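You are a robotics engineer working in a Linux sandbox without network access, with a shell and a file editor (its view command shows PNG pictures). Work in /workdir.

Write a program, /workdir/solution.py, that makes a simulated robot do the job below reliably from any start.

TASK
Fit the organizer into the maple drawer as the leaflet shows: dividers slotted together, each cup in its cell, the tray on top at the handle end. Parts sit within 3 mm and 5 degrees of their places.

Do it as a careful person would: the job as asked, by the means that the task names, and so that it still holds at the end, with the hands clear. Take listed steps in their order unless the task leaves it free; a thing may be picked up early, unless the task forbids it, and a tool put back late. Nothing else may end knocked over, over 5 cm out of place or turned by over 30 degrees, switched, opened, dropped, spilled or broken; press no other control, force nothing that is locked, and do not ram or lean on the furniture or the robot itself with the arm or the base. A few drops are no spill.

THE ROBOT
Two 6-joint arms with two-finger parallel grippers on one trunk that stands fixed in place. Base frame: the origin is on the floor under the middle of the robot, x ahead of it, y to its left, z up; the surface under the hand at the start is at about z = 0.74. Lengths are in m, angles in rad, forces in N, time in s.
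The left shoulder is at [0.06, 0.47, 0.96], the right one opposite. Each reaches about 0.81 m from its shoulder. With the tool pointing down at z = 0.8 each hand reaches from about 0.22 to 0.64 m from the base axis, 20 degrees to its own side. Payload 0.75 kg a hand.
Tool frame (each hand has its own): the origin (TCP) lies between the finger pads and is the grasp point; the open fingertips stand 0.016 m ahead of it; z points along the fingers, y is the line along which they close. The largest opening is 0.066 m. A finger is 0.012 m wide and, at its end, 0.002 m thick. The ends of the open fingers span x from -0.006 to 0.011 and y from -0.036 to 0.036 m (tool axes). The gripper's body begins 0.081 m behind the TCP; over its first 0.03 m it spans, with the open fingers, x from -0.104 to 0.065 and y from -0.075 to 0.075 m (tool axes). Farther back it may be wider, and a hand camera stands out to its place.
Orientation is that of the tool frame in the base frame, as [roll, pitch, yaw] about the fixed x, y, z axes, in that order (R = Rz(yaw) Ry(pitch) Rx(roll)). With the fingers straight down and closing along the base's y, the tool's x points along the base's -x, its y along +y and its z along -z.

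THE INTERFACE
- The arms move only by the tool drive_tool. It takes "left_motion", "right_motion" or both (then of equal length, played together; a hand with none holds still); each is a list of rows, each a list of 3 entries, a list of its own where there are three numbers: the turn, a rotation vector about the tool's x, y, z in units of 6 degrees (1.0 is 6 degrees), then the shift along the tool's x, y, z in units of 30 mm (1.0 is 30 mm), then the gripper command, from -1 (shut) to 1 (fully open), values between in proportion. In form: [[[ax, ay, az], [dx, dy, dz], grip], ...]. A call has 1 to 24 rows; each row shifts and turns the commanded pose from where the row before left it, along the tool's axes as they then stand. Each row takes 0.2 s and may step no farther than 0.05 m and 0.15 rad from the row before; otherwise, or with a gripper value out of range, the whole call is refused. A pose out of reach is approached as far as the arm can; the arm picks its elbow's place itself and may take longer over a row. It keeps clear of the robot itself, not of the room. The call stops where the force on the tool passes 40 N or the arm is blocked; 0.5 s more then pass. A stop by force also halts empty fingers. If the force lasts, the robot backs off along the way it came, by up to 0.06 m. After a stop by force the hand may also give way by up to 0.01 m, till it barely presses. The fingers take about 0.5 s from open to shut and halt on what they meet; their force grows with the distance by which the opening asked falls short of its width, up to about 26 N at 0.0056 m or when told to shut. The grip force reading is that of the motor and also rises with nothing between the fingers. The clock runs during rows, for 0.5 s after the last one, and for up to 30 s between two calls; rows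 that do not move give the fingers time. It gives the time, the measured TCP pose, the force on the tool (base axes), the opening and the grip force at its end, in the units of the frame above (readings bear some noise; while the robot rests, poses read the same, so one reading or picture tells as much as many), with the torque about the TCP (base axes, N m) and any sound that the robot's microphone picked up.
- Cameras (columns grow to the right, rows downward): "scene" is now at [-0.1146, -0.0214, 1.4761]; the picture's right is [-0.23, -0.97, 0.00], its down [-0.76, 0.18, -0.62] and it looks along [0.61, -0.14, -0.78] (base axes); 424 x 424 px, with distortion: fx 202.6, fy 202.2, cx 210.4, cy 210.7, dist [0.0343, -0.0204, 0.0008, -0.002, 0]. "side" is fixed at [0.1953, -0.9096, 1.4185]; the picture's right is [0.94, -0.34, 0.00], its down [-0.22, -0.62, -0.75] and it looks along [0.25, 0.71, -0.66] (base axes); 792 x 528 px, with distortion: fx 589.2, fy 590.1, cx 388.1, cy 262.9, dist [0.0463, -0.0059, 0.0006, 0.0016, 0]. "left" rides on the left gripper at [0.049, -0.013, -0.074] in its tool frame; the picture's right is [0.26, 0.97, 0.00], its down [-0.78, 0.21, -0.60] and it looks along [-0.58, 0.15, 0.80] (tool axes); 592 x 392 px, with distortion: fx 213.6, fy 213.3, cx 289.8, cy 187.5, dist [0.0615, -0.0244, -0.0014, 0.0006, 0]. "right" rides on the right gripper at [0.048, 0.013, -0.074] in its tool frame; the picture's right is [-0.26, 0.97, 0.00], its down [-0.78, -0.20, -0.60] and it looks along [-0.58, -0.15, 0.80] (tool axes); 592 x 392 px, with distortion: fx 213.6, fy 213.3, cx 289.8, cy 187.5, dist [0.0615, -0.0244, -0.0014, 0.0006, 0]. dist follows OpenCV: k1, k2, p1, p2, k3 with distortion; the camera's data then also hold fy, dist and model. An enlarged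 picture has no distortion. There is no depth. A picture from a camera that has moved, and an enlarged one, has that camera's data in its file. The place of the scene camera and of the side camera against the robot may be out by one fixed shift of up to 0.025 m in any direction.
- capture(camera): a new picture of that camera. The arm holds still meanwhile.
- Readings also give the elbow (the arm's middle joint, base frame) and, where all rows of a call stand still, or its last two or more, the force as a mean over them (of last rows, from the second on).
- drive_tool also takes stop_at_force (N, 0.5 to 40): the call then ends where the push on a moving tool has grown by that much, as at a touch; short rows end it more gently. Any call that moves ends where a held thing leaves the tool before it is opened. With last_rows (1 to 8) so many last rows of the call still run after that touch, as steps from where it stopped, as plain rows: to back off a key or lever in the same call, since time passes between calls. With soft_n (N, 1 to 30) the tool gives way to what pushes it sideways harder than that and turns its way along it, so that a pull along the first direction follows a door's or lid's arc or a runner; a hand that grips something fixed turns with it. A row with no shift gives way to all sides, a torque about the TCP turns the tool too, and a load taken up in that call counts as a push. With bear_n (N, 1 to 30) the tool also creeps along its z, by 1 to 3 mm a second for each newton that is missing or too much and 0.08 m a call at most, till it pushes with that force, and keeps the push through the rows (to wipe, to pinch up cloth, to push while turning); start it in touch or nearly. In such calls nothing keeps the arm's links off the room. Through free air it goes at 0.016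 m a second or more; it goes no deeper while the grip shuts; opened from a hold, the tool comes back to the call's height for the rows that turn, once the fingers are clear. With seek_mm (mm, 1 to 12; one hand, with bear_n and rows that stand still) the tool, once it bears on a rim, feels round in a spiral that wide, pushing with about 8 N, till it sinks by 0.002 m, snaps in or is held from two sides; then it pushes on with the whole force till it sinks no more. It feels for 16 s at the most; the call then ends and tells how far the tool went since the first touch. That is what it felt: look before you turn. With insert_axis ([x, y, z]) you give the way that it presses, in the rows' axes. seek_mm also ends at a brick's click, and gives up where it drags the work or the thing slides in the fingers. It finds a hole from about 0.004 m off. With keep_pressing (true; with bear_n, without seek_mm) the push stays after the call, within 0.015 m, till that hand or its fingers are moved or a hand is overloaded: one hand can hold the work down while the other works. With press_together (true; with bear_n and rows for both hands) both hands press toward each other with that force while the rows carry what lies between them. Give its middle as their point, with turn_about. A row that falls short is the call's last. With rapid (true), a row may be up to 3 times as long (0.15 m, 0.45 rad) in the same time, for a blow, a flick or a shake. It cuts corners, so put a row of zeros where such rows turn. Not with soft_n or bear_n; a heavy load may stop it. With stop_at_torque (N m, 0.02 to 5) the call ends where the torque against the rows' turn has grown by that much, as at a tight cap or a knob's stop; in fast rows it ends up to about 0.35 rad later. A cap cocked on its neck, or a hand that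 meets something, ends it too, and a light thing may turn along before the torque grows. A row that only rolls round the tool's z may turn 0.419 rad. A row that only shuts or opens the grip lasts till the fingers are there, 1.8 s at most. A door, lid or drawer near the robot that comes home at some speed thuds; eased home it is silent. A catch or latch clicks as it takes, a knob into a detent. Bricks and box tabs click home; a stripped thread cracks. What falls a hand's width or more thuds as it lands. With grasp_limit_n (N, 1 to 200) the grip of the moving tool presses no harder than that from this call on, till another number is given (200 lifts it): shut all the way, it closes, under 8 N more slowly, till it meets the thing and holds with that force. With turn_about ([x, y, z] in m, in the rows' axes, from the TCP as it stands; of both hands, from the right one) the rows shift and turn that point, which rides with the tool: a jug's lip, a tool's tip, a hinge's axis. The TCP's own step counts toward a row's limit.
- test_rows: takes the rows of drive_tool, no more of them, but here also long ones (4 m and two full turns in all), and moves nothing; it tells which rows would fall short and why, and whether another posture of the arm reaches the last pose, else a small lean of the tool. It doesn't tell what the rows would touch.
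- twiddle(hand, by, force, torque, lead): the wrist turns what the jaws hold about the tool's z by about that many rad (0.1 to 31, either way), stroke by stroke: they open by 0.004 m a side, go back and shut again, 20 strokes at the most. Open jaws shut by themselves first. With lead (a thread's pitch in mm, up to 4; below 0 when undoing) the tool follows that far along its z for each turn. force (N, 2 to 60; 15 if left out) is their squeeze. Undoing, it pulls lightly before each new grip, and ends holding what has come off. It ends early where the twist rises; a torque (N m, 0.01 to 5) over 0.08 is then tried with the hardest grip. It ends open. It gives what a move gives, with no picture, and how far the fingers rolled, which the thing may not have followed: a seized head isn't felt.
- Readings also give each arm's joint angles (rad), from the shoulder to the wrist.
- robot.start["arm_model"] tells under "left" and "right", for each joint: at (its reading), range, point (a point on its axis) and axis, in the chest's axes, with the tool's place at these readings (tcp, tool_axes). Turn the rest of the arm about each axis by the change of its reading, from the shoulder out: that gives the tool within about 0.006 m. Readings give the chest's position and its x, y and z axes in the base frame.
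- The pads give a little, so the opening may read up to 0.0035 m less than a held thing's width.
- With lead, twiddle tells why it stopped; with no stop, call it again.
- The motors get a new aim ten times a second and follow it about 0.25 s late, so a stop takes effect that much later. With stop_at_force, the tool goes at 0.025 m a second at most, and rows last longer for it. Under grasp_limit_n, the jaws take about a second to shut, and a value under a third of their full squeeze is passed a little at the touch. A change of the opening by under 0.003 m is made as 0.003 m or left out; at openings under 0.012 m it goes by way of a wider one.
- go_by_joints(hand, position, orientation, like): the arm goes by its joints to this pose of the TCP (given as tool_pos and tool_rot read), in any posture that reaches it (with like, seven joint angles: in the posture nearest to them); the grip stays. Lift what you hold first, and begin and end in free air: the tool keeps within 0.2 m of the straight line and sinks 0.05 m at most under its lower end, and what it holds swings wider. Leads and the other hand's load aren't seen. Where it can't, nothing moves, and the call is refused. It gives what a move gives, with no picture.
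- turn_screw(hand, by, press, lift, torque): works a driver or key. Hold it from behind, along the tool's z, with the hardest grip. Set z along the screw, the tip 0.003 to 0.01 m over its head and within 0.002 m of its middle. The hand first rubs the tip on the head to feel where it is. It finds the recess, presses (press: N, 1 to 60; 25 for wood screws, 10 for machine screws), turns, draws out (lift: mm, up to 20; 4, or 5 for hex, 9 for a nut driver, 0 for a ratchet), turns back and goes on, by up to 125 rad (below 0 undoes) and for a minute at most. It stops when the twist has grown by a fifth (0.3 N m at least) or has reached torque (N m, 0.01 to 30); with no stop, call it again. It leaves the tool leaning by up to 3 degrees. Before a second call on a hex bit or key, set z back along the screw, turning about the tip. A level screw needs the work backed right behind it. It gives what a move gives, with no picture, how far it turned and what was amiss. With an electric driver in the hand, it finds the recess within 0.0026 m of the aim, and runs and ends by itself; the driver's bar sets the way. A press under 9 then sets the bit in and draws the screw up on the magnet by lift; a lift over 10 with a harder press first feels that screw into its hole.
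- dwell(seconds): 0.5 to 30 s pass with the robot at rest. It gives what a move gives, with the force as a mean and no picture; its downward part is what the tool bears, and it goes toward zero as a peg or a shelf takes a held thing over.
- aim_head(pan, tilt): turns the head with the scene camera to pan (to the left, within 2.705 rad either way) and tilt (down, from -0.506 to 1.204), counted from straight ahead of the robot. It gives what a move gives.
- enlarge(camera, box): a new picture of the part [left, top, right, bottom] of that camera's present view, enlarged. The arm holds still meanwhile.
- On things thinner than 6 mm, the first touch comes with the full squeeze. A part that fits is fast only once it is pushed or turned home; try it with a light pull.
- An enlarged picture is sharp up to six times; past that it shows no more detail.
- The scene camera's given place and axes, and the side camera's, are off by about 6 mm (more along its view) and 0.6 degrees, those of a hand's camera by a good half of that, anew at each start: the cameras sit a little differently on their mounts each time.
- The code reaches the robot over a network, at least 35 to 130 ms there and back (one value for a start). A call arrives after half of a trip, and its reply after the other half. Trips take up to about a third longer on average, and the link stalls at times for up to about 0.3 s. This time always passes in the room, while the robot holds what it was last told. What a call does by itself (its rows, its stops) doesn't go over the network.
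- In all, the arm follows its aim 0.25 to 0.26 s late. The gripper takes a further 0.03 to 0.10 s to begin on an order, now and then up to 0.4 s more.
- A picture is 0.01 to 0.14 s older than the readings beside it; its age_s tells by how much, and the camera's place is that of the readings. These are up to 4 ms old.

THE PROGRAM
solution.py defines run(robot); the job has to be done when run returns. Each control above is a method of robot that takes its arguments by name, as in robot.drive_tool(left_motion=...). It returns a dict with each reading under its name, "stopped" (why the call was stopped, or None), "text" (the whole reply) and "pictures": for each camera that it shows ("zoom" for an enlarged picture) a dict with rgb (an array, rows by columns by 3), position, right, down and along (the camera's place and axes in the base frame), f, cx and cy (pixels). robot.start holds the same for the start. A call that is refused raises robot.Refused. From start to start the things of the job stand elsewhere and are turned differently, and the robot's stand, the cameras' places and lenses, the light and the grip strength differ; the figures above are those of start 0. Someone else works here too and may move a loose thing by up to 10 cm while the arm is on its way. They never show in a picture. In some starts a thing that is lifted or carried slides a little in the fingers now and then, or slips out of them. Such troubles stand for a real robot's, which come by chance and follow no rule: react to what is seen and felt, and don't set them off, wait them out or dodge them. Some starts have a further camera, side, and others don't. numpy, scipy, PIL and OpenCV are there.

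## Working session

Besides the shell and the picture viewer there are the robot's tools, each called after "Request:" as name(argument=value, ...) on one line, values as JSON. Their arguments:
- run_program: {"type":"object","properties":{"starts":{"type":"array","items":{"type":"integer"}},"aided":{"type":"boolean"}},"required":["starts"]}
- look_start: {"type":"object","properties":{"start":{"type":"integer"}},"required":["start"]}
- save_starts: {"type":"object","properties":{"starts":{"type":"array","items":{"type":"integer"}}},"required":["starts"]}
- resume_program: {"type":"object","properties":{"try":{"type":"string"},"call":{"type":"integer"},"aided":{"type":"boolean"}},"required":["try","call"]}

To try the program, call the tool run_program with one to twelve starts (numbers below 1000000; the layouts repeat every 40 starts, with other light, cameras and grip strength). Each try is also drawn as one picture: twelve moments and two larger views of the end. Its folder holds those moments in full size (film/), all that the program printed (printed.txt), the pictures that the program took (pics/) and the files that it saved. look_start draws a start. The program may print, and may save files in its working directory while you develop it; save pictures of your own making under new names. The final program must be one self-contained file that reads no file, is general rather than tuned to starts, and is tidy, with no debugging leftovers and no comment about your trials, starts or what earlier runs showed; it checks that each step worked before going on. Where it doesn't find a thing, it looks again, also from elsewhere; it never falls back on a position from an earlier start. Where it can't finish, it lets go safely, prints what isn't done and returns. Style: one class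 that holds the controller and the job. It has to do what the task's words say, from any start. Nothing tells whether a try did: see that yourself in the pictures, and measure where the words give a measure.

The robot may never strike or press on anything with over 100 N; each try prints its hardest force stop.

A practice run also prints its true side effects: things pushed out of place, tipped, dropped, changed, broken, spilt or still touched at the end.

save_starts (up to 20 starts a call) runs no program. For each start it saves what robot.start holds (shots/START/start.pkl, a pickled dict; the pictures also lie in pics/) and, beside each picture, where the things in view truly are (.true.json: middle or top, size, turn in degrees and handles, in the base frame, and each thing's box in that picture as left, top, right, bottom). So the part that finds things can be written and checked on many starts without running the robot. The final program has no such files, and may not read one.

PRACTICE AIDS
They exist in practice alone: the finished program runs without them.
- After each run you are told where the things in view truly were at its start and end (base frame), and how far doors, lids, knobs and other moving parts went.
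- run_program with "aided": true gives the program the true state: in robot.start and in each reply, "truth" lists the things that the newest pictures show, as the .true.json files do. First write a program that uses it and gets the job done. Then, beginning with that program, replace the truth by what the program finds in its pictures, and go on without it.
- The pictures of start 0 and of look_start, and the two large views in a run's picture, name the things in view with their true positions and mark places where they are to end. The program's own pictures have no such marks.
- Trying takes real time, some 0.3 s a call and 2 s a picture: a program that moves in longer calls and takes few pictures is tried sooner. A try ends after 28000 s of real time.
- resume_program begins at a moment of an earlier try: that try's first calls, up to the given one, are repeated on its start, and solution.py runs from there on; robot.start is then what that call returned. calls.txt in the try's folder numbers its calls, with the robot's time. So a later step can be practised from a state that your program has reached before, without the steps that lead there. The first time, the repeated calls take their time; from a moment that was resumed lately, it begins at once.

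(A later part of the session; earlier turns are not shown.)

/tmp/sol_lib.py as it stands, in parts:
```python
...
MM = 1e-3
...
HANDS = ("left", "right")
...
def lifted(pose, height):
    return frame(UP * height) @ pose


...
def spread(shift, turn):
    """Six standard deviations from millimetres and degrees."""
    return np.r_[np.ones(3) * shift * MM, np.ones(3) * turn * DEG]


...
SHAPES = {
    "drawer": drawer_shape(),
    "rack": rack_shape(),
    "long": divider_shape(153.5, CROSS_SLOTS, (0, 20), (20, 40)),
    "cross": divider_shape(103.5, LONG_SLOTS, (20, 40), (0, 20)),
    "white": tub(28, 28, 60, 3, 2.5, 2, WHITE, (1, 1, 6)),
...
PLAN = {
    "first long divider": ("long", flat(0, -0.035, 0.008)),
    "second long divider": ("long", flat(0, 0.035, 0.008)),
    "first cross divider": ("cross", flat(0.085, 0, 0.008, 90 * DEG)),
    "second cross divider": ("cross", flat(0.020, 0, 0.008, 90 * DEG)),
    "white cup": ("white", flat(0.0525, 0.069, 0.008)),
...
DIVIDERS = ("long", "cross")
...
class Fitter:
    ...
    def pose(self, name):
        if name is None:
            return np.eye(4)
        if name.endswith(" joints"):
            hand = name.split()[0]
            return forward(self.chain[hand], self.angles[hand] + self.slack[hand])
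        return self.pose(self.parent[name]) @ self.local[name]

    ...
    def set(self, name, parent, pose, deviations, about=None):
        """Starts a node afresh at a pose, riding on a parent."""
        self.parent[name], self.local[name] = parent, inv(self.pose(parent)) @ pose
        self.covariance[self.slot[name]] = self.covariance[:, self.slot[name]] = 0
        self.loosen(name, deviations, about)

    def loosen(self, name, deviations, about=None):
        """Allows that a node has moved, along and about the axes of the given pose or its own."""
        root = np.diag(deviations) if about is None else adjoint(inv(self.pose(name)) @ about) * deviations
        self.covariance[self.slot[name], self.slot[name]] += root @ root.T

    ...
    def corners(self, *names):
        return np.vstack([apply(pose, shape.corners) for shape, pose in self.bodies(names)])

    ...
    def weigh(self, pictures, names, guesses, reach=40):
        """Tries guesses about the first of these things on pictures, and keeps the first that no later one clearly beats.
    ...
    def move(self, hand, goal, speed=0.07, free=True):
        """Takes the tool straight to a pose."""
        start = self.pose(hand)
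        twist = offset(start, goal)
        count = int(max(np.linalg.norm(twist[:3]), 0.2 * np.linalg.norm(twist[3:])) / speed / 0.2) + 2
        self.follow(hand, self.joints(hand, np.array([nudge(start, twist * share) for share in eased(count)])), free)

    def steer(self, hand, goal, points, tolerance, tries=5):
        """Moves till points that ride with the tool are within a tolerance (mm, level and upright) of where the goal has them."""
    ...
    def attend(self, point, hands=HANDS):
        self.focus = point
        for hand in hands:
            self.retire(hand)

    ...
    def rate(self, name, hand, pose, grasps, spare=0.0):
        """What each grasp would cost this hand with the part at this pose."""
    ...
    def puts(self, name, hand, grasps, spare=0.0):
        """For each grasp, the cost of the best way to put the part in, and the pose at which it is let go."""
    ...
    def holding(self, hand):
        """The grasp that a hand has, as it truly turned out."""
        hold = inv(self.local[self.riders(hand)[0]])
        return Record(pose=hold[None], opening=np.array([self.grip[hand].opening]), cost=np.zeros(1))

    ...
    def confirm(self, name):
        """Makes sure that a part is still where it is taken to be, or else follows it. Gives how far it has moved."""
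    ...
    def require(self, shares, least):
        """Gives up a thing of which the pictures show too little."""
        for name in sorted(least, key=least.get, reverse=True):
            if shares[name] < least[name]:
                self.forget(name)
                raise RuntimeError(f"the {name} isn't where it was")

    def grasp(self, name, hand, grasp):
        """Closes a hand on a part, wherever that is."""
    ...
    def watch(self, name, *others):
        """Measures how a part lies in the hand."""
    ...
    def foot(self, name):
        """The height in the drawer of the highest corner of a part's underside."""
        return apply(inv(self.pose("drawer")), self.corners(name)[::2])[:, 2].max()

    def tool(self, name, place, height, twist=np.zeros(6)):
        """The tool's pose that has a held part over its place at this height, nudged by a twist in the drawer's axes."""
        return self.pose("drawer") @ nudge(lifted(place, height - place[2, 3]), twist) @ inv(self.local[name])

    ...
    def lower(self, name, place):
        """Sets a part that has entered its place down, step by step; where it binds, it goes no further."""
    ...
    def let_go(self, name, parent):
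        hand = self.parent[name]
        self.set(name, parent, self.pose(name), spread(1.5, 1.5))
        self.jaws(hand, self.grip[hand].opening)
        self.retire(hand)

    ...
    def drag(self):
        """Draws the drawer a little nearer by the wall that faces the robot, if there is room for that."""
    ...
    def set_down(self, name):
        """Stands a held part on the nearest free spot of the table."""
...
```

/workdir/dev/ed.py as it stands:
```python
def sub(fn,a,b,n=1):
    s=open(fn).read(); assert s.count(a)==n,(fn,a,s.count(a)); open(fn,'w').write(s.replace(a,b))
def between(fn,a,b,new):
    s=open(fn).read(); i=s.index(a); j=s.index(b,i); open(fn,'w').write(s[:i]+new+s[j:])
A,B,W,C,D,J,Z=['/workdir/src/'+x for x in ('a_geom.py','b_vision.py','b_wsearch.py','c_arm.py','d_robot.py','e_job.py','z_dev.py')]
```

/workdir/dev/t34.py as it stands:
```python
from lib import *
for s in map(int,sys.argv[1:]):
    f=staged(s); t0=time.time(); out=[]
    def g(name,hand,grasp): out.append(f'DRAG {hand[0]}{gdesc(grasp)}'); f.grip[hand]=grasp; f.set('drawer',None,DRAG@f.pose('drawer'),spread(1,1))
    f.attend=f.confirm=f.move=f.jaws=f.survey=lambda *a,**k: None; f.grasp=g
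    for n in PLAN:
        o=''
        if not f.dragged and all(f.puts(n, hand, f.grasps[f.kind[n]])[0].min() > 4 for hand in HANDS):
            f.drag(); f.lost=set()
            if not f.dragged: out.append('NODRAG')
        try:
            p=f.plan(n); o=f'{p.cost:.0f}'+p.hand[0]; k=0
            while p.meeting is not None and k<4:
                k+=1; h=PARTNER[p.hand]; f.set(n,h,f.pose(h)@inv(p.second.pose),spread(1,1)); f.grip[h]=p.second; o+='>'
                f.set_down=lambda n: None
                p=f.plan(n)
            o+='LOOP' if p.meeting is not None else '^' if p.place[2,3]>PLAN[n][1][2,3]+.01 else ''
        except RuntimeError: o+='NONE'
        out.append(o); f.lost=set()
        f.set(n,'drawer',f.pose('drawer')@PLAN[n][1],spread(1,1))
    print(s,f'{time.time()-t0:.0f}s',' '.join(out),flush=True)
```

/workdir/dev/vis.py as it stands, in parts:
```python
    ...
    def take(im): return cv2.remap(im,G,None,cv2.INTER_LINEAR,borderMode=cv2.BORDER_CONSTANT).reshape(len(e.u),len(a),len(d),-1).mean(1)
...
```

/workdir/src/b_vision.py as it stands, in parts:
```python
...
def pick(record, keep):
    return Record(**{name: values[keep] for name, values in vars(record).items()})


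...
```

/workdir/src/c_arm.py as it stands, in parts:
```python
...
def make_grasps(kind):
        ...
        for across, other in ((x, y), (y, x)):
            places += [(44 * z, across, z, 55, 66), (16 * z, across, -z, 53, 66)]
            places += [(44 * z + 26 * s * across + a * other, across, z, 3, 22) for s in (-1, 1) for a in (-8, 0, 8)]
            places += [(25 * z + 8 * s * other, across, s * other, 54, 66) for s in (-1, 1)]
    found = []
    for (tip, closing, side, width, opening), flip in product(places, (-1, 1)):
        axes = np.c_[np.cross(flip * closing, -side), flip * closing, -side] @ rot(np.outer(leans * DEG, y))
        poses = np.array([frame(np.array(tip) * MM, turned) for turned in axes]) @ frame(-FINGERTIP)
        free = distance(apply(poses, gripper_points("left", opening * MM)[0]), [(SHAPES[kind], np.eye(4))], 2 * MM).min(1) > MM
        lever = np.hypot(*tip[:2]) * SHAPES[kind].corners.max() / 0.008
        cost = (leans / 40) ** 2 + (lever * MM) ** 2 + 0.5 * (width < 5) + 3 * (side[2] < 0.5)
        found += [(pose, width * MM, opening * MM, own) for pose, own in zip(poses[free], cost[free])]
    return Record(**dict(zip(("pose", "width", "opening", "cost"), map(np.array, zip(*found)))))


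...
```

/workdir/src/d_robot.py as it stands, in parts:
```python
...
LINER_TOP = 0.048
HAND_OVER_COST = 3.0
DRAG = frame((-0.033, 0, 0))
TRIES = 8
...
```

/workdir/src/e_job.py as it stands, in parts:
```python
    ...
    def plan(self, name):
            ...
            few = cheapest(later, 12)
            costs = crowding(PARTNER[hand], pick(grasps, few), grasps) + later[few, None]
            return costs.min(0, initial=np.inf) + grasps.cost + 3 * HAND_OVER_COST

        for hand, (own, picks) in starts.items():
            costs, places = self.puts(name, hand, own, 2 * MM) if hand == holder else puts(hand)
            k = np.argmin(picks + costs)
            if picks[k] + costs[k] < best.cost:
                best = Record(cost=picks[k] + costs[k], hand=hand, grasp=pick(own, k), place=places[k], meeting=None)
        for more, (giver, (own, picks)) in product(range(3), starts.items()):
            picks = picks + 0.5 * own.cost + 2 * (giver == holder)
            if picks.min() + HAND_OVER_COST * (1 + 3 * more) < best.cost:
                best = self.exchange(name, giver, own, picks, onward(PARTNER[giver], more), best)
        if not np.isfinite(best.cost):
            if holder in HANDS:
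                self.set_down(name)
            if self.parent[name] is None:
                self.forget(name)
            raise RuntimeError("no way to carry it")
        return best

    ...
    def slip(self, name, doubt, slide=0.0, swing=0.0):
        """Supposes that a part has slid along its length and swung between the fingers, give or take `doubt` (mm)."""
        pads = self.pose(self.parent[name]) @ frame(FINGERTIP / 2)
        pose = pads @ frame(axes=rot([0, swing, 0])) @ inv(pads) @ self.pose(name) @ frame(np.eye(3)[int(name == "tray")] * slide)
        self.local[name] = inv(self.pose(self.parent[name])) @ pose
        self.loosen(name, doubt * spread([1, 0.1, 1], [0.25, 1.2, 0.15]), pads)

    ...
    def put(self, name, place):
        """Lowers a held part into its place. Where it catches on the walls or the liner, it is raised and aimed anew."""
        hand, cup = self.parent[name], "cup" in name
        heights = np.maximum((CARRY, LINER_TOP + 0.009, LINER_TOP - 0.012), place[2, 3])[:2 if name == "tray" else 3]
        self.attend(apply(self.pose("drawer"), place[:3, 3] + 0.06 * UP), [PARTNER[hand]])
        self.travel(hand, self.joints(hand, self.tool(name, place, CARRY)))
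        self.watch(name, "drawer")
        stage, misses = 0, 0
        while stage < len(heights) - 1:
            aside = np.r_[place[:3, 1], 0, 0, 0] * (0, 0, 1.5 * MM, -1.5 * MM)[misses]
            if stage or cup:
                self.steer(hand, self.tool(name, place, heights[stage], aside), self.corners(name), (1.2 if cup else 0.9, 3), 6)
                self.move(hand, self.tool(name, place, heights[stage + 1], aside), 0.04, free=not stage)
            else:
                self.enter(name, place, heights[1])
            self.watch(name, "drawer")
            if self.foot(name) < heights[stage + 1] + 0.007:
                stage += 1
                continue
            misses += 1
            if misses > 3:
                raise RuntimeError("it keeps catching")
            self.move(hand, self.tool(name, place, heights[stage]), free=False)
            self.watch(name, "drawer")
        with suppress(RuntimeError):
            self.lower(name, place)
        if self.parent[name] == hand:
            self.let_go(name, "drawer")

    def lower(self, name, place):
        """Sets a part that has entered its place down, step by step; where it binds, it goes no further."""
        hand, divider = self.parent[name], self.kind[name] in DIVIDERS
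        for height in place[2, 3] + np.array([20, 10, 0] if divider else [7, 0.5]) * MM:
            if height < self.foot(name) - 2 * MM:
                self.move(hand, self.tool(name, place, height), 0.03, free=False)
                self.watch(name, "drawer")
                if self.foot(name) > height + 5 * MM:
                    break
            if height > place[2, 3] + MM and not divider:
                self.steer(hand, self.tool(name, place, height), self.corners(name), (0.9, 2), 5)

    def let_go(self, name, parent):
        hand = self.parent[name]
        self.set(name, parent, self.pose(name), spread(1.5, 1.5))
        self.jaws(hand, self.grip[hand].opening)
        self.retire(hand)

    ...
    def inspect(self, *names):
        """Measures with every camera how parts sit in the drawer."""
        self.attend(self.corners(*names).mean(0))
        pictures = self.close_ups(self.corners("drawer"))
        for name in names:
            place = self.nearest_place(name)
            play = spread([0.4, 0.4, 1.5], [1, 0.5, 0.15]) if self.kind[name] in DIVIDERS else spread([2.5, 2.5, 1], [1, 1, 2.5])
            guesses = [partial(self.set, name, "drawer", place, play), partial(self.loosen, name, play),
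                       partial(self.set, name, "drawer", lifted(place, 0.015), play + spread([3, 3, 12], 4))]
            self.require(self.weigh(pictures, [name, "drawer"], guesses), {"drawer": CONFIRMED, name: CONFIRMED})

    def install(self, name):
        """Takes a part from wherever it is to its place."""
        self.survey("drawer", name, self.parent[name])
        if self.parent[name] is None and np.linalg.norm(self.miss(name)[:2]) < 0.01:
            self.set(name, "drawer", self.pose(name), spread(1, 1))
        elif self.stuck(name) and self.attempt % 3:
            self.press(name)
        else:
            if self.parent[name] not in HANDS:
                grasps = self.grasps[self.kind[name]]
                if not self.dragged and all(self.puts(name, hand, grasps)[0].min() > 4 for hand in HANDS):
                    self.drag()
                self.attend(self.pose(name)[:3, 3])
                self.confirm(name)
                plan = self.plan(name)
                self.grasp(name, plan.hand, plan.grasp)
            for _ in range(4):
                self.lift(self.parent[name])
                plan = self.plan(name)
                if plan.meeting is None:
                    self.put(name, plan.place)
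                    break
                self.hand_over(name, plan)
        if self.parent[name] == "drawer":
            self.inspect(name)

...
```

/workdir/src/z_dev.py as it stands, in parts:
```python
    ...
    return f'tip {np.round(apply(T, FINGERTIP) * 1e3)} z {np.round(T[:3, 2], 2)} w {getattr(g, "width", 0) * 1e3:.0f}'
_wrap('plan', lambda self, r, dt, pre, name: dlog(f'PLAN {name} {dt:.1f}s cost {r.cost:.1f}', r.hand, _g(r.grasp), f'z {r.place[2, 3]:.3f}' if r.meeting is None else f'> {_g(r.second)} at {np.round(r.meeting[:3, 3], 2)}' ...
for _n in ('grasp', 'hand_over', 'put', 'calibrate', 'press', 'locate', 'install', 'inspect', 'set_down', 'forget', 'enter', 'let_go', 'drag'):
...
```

View /workdir/v/m.png

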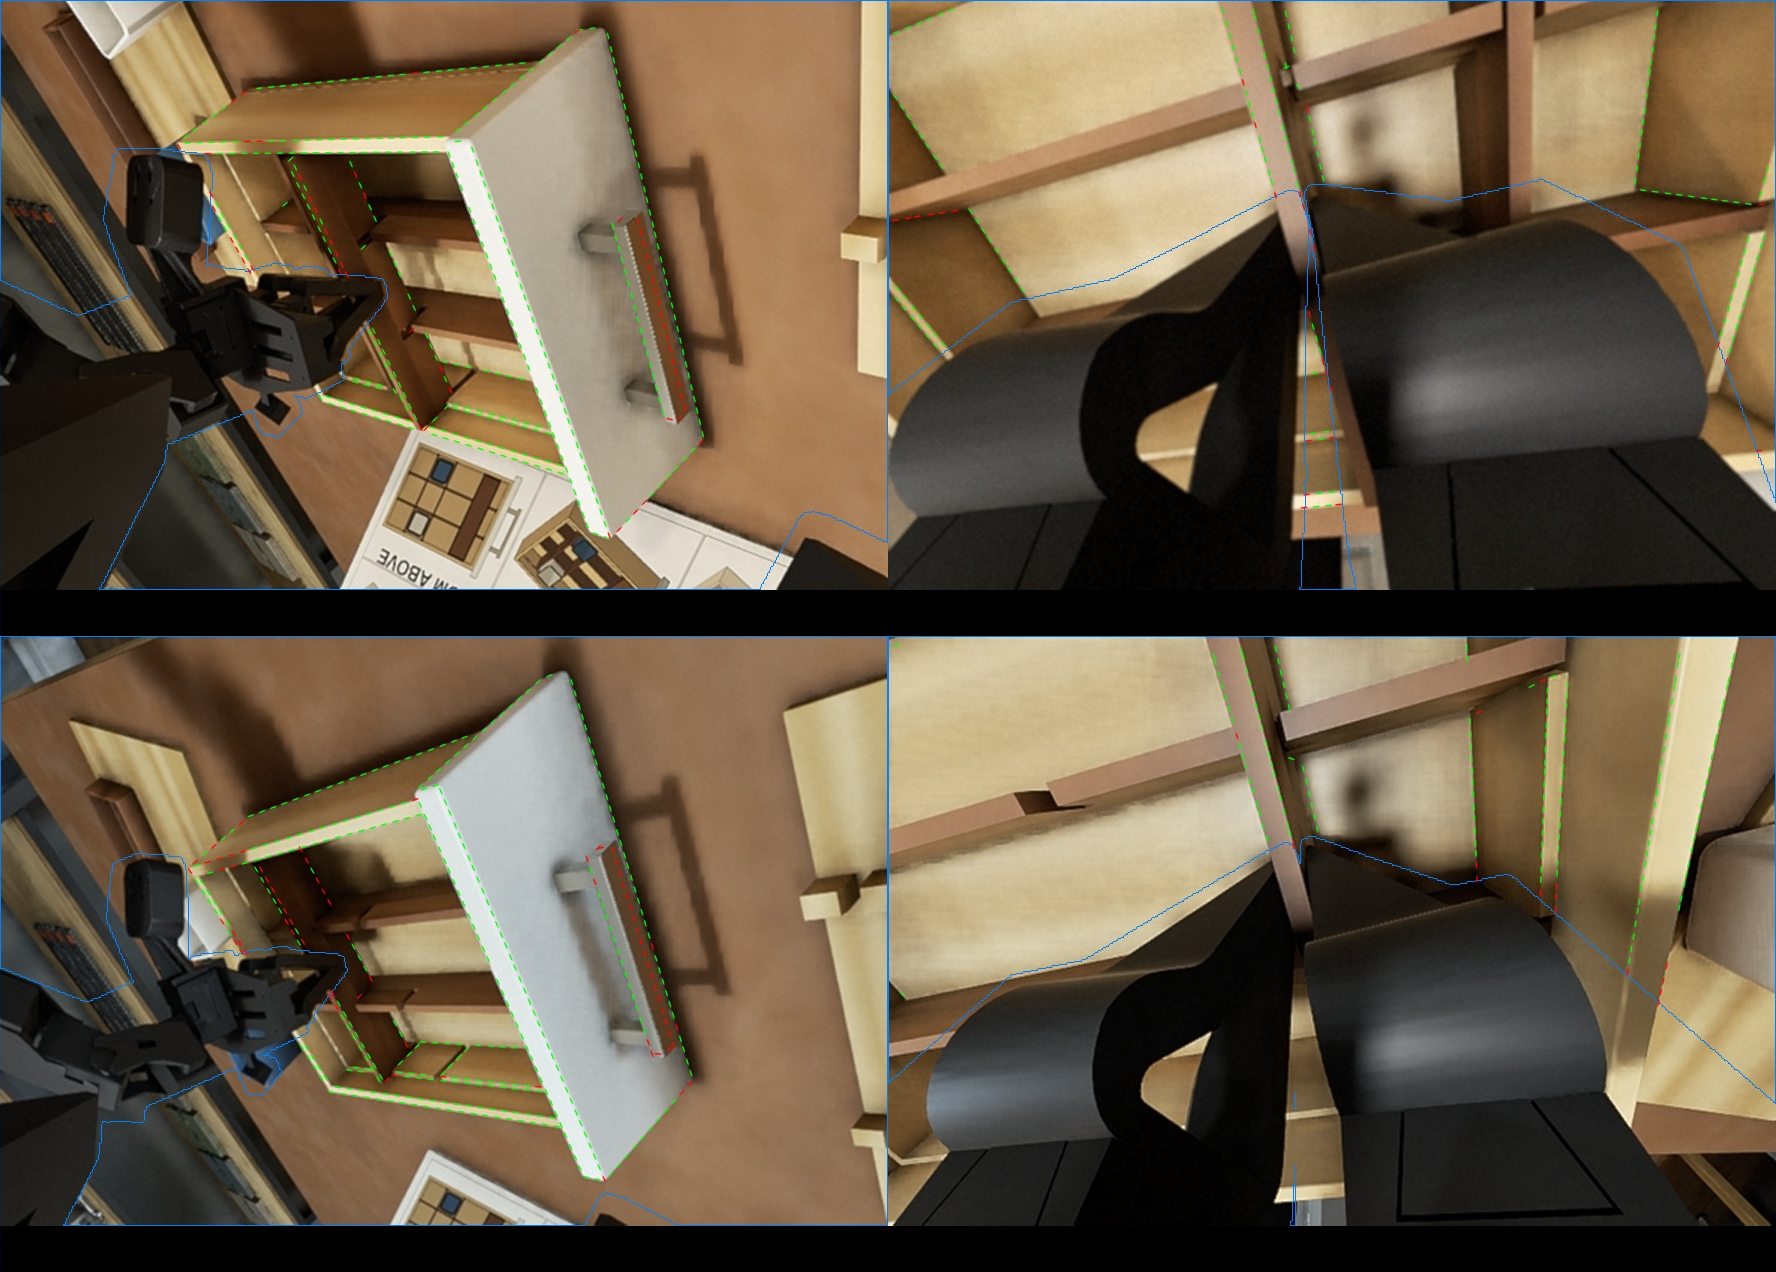

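```bash
cd /workdir/dev && python - <<'EOF'
from ed import *
sub(J,'''        self.loosen(name, doubt * spread([1, 0.1, 1], [0.25, 1.2, 0.15]), pads)''','''        self.loosen(name, spread([doubt, 0.15, doubt], [0.3, 1.2 * doubt, 0.2]), pads)''')
between(J,'''            play = spread([0.4, 0.4, 1.5]''','''            self.require(self.weigh(pictures, [name, "drawer"]''','''            play, stuck = spread([2.5, 2.5, 1], [1, 1, 2.5]), spread([4, 4, 12], 5)
            if self.kind[name] in DIVIDERS:
                play, stuck = spread([0.4, 0.4, 1.5], [1, 0.5, 0.15]), spread([1, 0.5, 12], [1.5, 4, 0.2])
            guesses = [partial(self.set, name, "drawer", place, play), partial(self.loosen, name, play),
                       partial(self.set, name, "drawer", lifted(place, 0.015), stuck)]
''')
sub(C,'''[(SHAPES[kind], np.eye(4))], 2 * MM).min(1) > MM''','''[(SHAPES[kind], np.eye(4))], 4 * MM).min(1) > 3 * MM''')
sub(J,'''        while stage < len(heights) - 1:
''','''        while stage < len(heights) - 1:
            if np.isinf(self.rate(name, hand, self.pose("drawer") @ place, self.holding(hand), 3 * MM)[0]):
                raise RuntimeError("it has turned too far in the fingers")
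''')
sub(J,'''            self.lower(name, place)
''','''            (self.slide_down if self.kind[name] in DIVIDERS else self.centre)(name, place)
''')
between(J,'    def lower(','    def let_go(','''    def slide_down(self, name, place):
        """Lowers a divider in its slots, step by step; where it binds, it goes no further."""
        for height in place[2, 3] + np.array([20, 10, 0]) * MM:
            if height < self.foot(name) - 2 * MM:
                self.move(self.parent[name], self.tool(name, place, height), 0.03, free=False)
                self.watch(name, "drawer")
                if self.foot(name) > height + 5 * MM:
                    break

    def centre(self, name, place):
        """Brings a cup or the tray just over the middle of its place."""
        hand = self.parent[name]
        for height in place[2, 3] + np.array([8, 1.5, 1.5]) * MM:
            if self.foot(name) > height + 4 * MM:
                self.move(hand, self.tool(name, place, height), 0.03, free=False)
            self.watch(name, "drawer")
            if self.foot(name) > height + 8 * MM:
                break
            self.steer(hand, self.tool(name, place, height), self.corners(name), (0.9, 2), 8)

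''')
# far cups are first brought nearer
sub(J,'''                best = Record(cost=picks[k] + costs[k], hand=hand, grasp=pick(own, k), place=places[k], meeting=None)
''','''                best = Record(cost=picks[k] + costs[k], hand=hand, grasp=pick(own, k), place=places[k], meeting=None)
            k = np.argmin(picks + own.cost)
            if holder is None and "cup" in name and picks[k] + own.cost[k] + costs.min() + RELAY_COST < best.cost:
                best = Record(cost=picks[k] + own.cost[k] + costs.min() + RELAY_COST, hand=hand, grasp=pick(own, k), relay=True)
''')
sub(D,'''HAND_OVER_COST = 3.0
''','''HAND_OVER_COST, RELAY_COST = 3.0, 5.0
''')
between(J,'''            if self.parent[name] not in HANDS:
                grasps = self.grasps''','''            for _ in range(4):''','''            for _ in range(2):
                if self.parent[name] not in HANDS:
                    self.take(name)
            for _ in range(4 * (self.parent[name] in HANDS)):
@@@''')
sub(J,'''@@@            for _ in range(4):
''','')
sub(J,'''    def install(self, name):''','''    def take(self, name):
        """Picks a part up. Where it or its place is at the end of the reach, that is first brought nearer."""
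        grasps = self.grasps[self.kind[name]]
        if not self.dragged and all(self.puts(name, hand, grasps)[0].min() > 4 for hand in HANDS):
            self.drag()
        self.attend(self.pose(name)[:3, 3])
        self.confirm(name)
        plan = self.plan(name)
        self.grasp(name, plan.hand, plan.grasp)
        if hasattr(plan, "relay"):
            self.set_down(name)

    def install(self, name):''')
sub(Z,'''f'z {r.place[2, 3]:.3f}' if r.meeting is None''',''''RELAY' if hasattr(r, 'relay') else f'z {r.place[2, 3]:.3f}' if r.meeting is None''')
s=open('t34.py').read()
s=s.replace("for s in map(int,sys.argv[1:]):","ONLY=os.environ.get('ONLY','')\nfor s in map(int,sys.argv[1:]):")
s=s.replace("        o=''\n","        o=''\n        if ONLY and not any(w in n for w in ONLY.split()): f.set(n,'drawer',f.pose('drawer')@PLAN[n][1],spread(1,1)); continue\n")
s=s.replace("k=0\n","k=0\n            if hasattr(p,'relay'): raise KeyError\n")
s=s.replace("        except RuntimeError","        except KeyError: o+='RELAY'\n        except RuntimeError")
open('t34.py','w').write(s)
EOF
export OMP_NUM_THREADS=1 ONLY="cup tray"; (timeout 570 python t34.py $(seq 0 2 39) > /tmp/pa.txt 2>&1 & timeout 570 python t34.py $(seq 1 2 39) > /tmp/pb.txt 2>&1; wait); cat /tmp/pa.txt /tmp/pb.txt | sort -n | paste - - 
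```

```text
0 9s 1r 2r 0r	1 10s 1r 3r 0r
2 7s 4r 3r 5r>	3 5s 2r 1r 1r
4 7s 1r 1r 1r	5 7s 3r 9r> 0r
6 7s 2r 1r 1r	7 4s 2r DRAG r(0,108 l0 w8) 9r^ 0r
8 7s 2r 1r 1r	9 9s 1r 1r 0r
10 7s 2r 1r 1r	11 3s 3r 2r 2r
12 5s 2r 1r 1r	13 5s 2r 1r 1r
14 7s 10r> DRAG l(-171,0 l0 w18) 4r 1r	15 3s 2r DRAG r(-20,108 l5 w8) 4r 0r
16 6s 1r 7rRELAY 1r	17 4s 3r 3r 2r
18 8s 2r 10r^ 0r	19 6s 2r 1r 1r
20 6s 2r 1r 1r	21 5s 3r 7rRELAY 6r>
22 4s 3r 1r 1r	23 8s 2r 1r 2r
24 5s 4r 1r 3r	25 10s 1r 1r 0r
26 7s 1r 1r 1r	27 6s 2r 1r 1r
28 9s 1r 1r 0r	29 8s 1r 1r 0r
30 7s 1r 1r 1r	31 5s 1r 2r 1r
32 4s 2r 3r 2r	33 4s 4r 3r 2r
34 4s 1r 2r 2r	35 9s 1r 1r 1r
36 4s 3r 1r 2r	37 7s 1r 1r 0r
38 3s 4r 2r 6r>	39 6s 2r 1r 1r
```

```bash
cd /workdir; ls; wc -l src/*; cat build.sh; cat src/z_dev.py
```

```text
__pycache__
base.py
build.sh
dev
e1.py
e2.py
e3.py
e4.py
e5.py
mk.sh
mos.py
pics
reach.py
rect.py
runs
shots
solution.py
src
src_old3
src_old4
src_old5
src_old6
src_old7
start0
summ.py
v
  185 src/a_geom.py
  223 src/b_vision.py
   60 src/b_wsearch.py
  224 src/c_arm.py
  397 src/d_robot.py
  499 src/e_job.py
  112 src/z_dev.py
 1700 total
#!/bin/bash
# build.sh [final]
cd /workdir
if [ "$1" = final ]; then cat src/[a-y]_*.py > solution.py; else cat src/[a-z]_*.py > solution.py; fi
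python -m py_compile solution.py && wc -l solution.py


# ======================= development only
import pickle, time, traceback, sys, os
np.set_printoptions(suppress=True, linewidth=220, precision=2)
_LOG = open('dev.txt', 'w')
_STATE = Record(calls=0, truth=None, n=0, t=0, fits=[], moves=[], snaps=[], looks=[])
def dlog(*a):
    print(f'[{_STATE.calls}]', *a, file=_LOG, flush=True)
def _bare(r): return {a: (b if a != 'pictures' else {c: {d: e for d, e in p.items() if d != 'rgb'} for c, p in b.items()}) for a, b in r.items()}
class _Rec:
    def __init__(s, robot):
        s._r = robot; s.start = robot.start; s.Refused = robot.Refused; s.log = []
    def __getattr__(s, name):
        def call(**k):
            r = getattr(s._r, name)(**k); _STATE.calls += 1
            if r.get('truth') and r.get('pictures'): _STATE.truth = r['truth']
            _STATE.t = r.get('time_s', _STATE.t); _STATE.reply = r
            for p in (r.get('pictures') or {}).values(): p['call'] = _STATE.calls
            s.log.append((name, k, _bare(r)))
            odd = [l for l in r.get('text', '').split('\n') if any(w in l for w in ('reach', 'short', 'sound', 'heard', 'thud'))]
            if r.get('stopped') or odd: dlog('REPLY', name, r.get('stopped'), '|', odd)
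            return r
        return call
_KIND = {'maple drawer case': 'drawer', 'long divider': 'long', 'cross divider': 'cross', 'blue organizer cup': 'blue', 'white organizer cup': 'white', 'sliding top tray': 'tray', 'divider board': 'rack'}
def _wrap(name, after=None, before=None):
    old = getattr(Fitter, name)
    def new(self, *a, **k):
        t0 = time.time(); pre = before(self, *a, **k) if before else None
        r = old(self, *a, **k)
        if after: after(self, r, time.time() - t0, pre, *a, **k)
        return r
    setattr(Fitter, name, new)
def _tw(t): return str(np.round(t / spread(1, 1), 1))
def _short(n): return ''.join(w[0] for w in n.split()) if ' ' in n else n
_fit = fit
def fit(view, *a, **k):
    r = _fit(view, *a, **k); _STATE.fits.append(r)
    return r
def _draw(v, r):
    scale = 1.5 if v.rgb.shape[1] < 700 else 1
    im = cv2.resize(v.rgb[..., ::-1], None, fx=scale, fy=scale, interpolation=cv2.INTER_CUBIC)
    m = cv2.resize(v.free.astype(np.uint8), None, fx=scale, fy=scale, interpolation=cv2.INTER_NEAREST)
    cv2.drawContours(im, cv2.findContours(m, cv2.RETR_LIST, cv2.CHAIN_APPROX_SIMPLE)[0], -1, (255, 128, 0), 1)
    if r is not None:
        for u, n, g in zip(r.edges.pixel, r.edges.normal, r.good):
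            t = n[::-1] * [1, -1]; a = (u + .5 - 2 * t) * scale - .5; b = (u + .5 + 2 * t) * scale - .5
            cv2.line(im, tuple((a * 16).astype(int).tolist()), tuple((b * 16).astype(int).tolist()), (0, 255, 0) if g else (0, 0, 255), 1, cv2.LINE_AA, 4)
    return im
def _true(self, n):
    if not _STATE.truth: return ''
    T = _STATE.truth['things'] if isinstance(_STATE.truth, dict) else _STATE.truth
    c = self.corners(n).mean(0) if n != 'drawer' else apply(self.pose(n), np.array([-.0275, 0, .05]))
    t = min((t for t in T if _KIND.get(t['name']) == self.kind[n]), key=lambda t: np.linalg.norm(c - t['centre']), default=None)
    return '' if t is None else f" vs truth {np.round((c - t['centre']) * 1e3).astype(int)} tilt {t.get('tilt')}"
def _rel(self, n):
    if n in PLAN and 'drawer' not in self.lost:
        t = offset(np.eye(4), inv(self.nearest_place(n)) @ self.pose(n))
        if np.abs(t[:2]).max() < .03:
            J = adjoint(inv(self.pose(n))) @ (self.influence(n) - self.influence('drawer'))
            return ' rel ' + _tw(t) + ' sd ' + str(np.round(np.sqrt(np.diag(J @ self.covariance @ J.T)) / spread(1, 1), 1))
    return ''
def _m0(self, *a, **k): _STATE.fits = []
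def _m1(self, r, dt, pre, camera, view, names, *a, **k):
    f = _STATE.fits[-1] if _STATE.fits[-1] is not None and names[0] in r[1] else _STATE.fits[0]
    _STATE.looks.append((camera, view, f, r, self.local))
_wrap('measure', _m1, _m0)
ESTIMATE = ('parent', 'local', 'slack', 'covariance')
def _snap(self): return deepcopy({k: vars(self)[k] for k in (*ESTIMATE, 'angles', 'width', 'lost', 'eyes', 'keep_out', 'grip', 'opening', 'focus', 'attempt')})
def _w0(self, pictures, names, *a, **k):
    _STATE.looks = []; return _snap(self)
def _w1(self, r, dt, pre, pictures, names, guesses, *a, **k):
    n = names[0]; L = _STATE.looks; m = max(len(pictures), 1); chosen = sorted(min((L[i:i + m] for i in range(0, len(L), m)), key=lambda g: np.abs(g[-1][4][n] - self.local[n]).sum(), default=[]), key=lambda l: ['scene', 'left', 'right'].index(l[0]))
    merits = [round(sum(l[3][1].get(x, 0) for l in L[i:i + m] for x in [n, *self.riders(n)])) for i in range(0, len(L), m)]
    if chosen:
        ims = [_draw(v, f) for _, v, f, _, _ in chosen]; H = max(i.shape[0] for i in ims)
        cv2.imwrite(f'fit{_STATE.calls:03d}.jpg', np.hstack([cv2.copyMakeBorder(i, 0, H - i.shape[0], 0, 0, 0) for i in ims]), [cv2.IMWRITE_JPEG_QUALITY, 80])
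    dlog(f'  look {dt:.1f}s', ' | '.join(c + ' ' + ' '.join(f'{_short(x)}:{s[0]:.2f}/{s[1]}' for x, s in list(rr[0].items())) for c, _, f, rr, _ in chosen).replace('drawer', 'D').replace('scene', 'S').replace('left', 'L').replace('right', 'R'), f'= {r[n]:.2f}',
         merits, 'inn', _tw(offset(np.eye(4), inv(pre['local'][n]) @ self.local[n])) if n not in self.lost else np.round(self.pose(n)[:3, 3], 3), _rel(self, n), _true(self, n))
    _STATE.snaps.append(dict(call=_STATE.calls, names=list(names), pre=pre, post=_snap(self), pictures={c: {d: e for d, e in p.items() if d != 'rgb'} for c, p in pictures.items()}))
_wrap('weigh', _w1, _w0)
def _f1(self, r, dt, pre, hand, postures, *a, **k):
    c = self.chain[hand]; e = offset(forward(c, postures[-1]), forward(c, self.angles[hand]))
    dlog(f'    mv {hand[0]} n{len(postures)} d{np.linalg.norm(forward(c, postures[-1])[:3, 3] - forward(c, pre)[:3, 3]) * 1e3:.1f} err', np.round(e[:3] * 1e3, 1), 'q', np.round((self.angles[hand] - postures[-1]) * 1e3).astype(int), 'w', self.width[hand])
    _STATE.moves.append((hand, pre, postures[-1], self.angles[hand], len(postures), _STATE.calls, _STATE.t))
_wrap('follow', _f1, lambda self, hand, *a, **k: self.angles[hand].copy())
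def _g(g):
    T = g.pose
    return f'tip {np.round(apply(T, FINGERTIP) * 1e3)} z {np.round(T[:3, 2], 2)} w {getattr(g, "width", 0) * 1e3:.0f}'
_wrap('plan', lambda self, r, dt, pre, name: dlog(f'PLAN {name} {dt:.1f}s cost {r.cost:.1f}', r.hand, _g(r.grasp), 'RELAY' if hasattr(r, 'relay') else f'z {r.place[2, 3]:.3f}' if r.meeting is None else f'> {_g(r.second)} at {np.round(r.meeting[:3, 3], 2)}'))
for _n in ('grasp', 'hand_over', 'put', 'calibrate', 'press', 'locate', 'install', 'inspect', 'set_down', 'forget', 'enter', 'let_go', 'drag'):
    _wrap(_n, None, lambda self, *a, _n=_n, **k: dlog(_n.upper(), [x for x in a if isinstance(x, (str, bool))], f't={_STATE.t}'))
_wrap('locate', None, lambda self, name, view: _STATE.snaps.append(dict(call=_STATE.calls, locate=name, pre=_snap(self))))
_wrap('calibrate', lambda self, r, dt, pre, hand: dlog('  slack', np.round(self.slack[hand] * 1e3), 'mount', _tw(offset(self.mount[hand], self.local[hand + ' camera'])), 'trim', np.round(self.trim[hand] * 1e3).tolist()))
_wrap('jaws', lambda self, r, dt, pre, hand, o: dlog('    jaws', hand, round(o, 3), self.width[hand]))
_wrap('travel', lambda self, r, dt, pre, hand, goal: dlog(f'    travel {hand} {dt:.1f}s', np.round(goal, 2)))
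_print = print
def print(*a, **k):
    _print(*a, **k)
    if 'file' not in k:
        dlog('PRINT', *a); _STATE.n += 1
        if _STATE.n == _LIMIT: raise KeyError('dev abort')
_LIMIT = 7
def run(robot):
    rec = _Rec(robot); t0 = time.time(); c0 = time.process_time()
    f = Fitter(rec)
    try: f.work()
    except Exception:
        dlog(traceback.format_exc()); _print(traceback.format_exc()[-600:])
    finally:
        _print('real', round(time.time() - t0), 'cpu', round(time.process_time() - c0), 'calls', _STATE.calls, 'sim', _STATE.t)
        pickle.dump(dict(log=rec.log, moves=_STATE.moves, snaps=_STATE.snaps, start=_bare(robot.start)), open('log.pkl', 'wb'))
```

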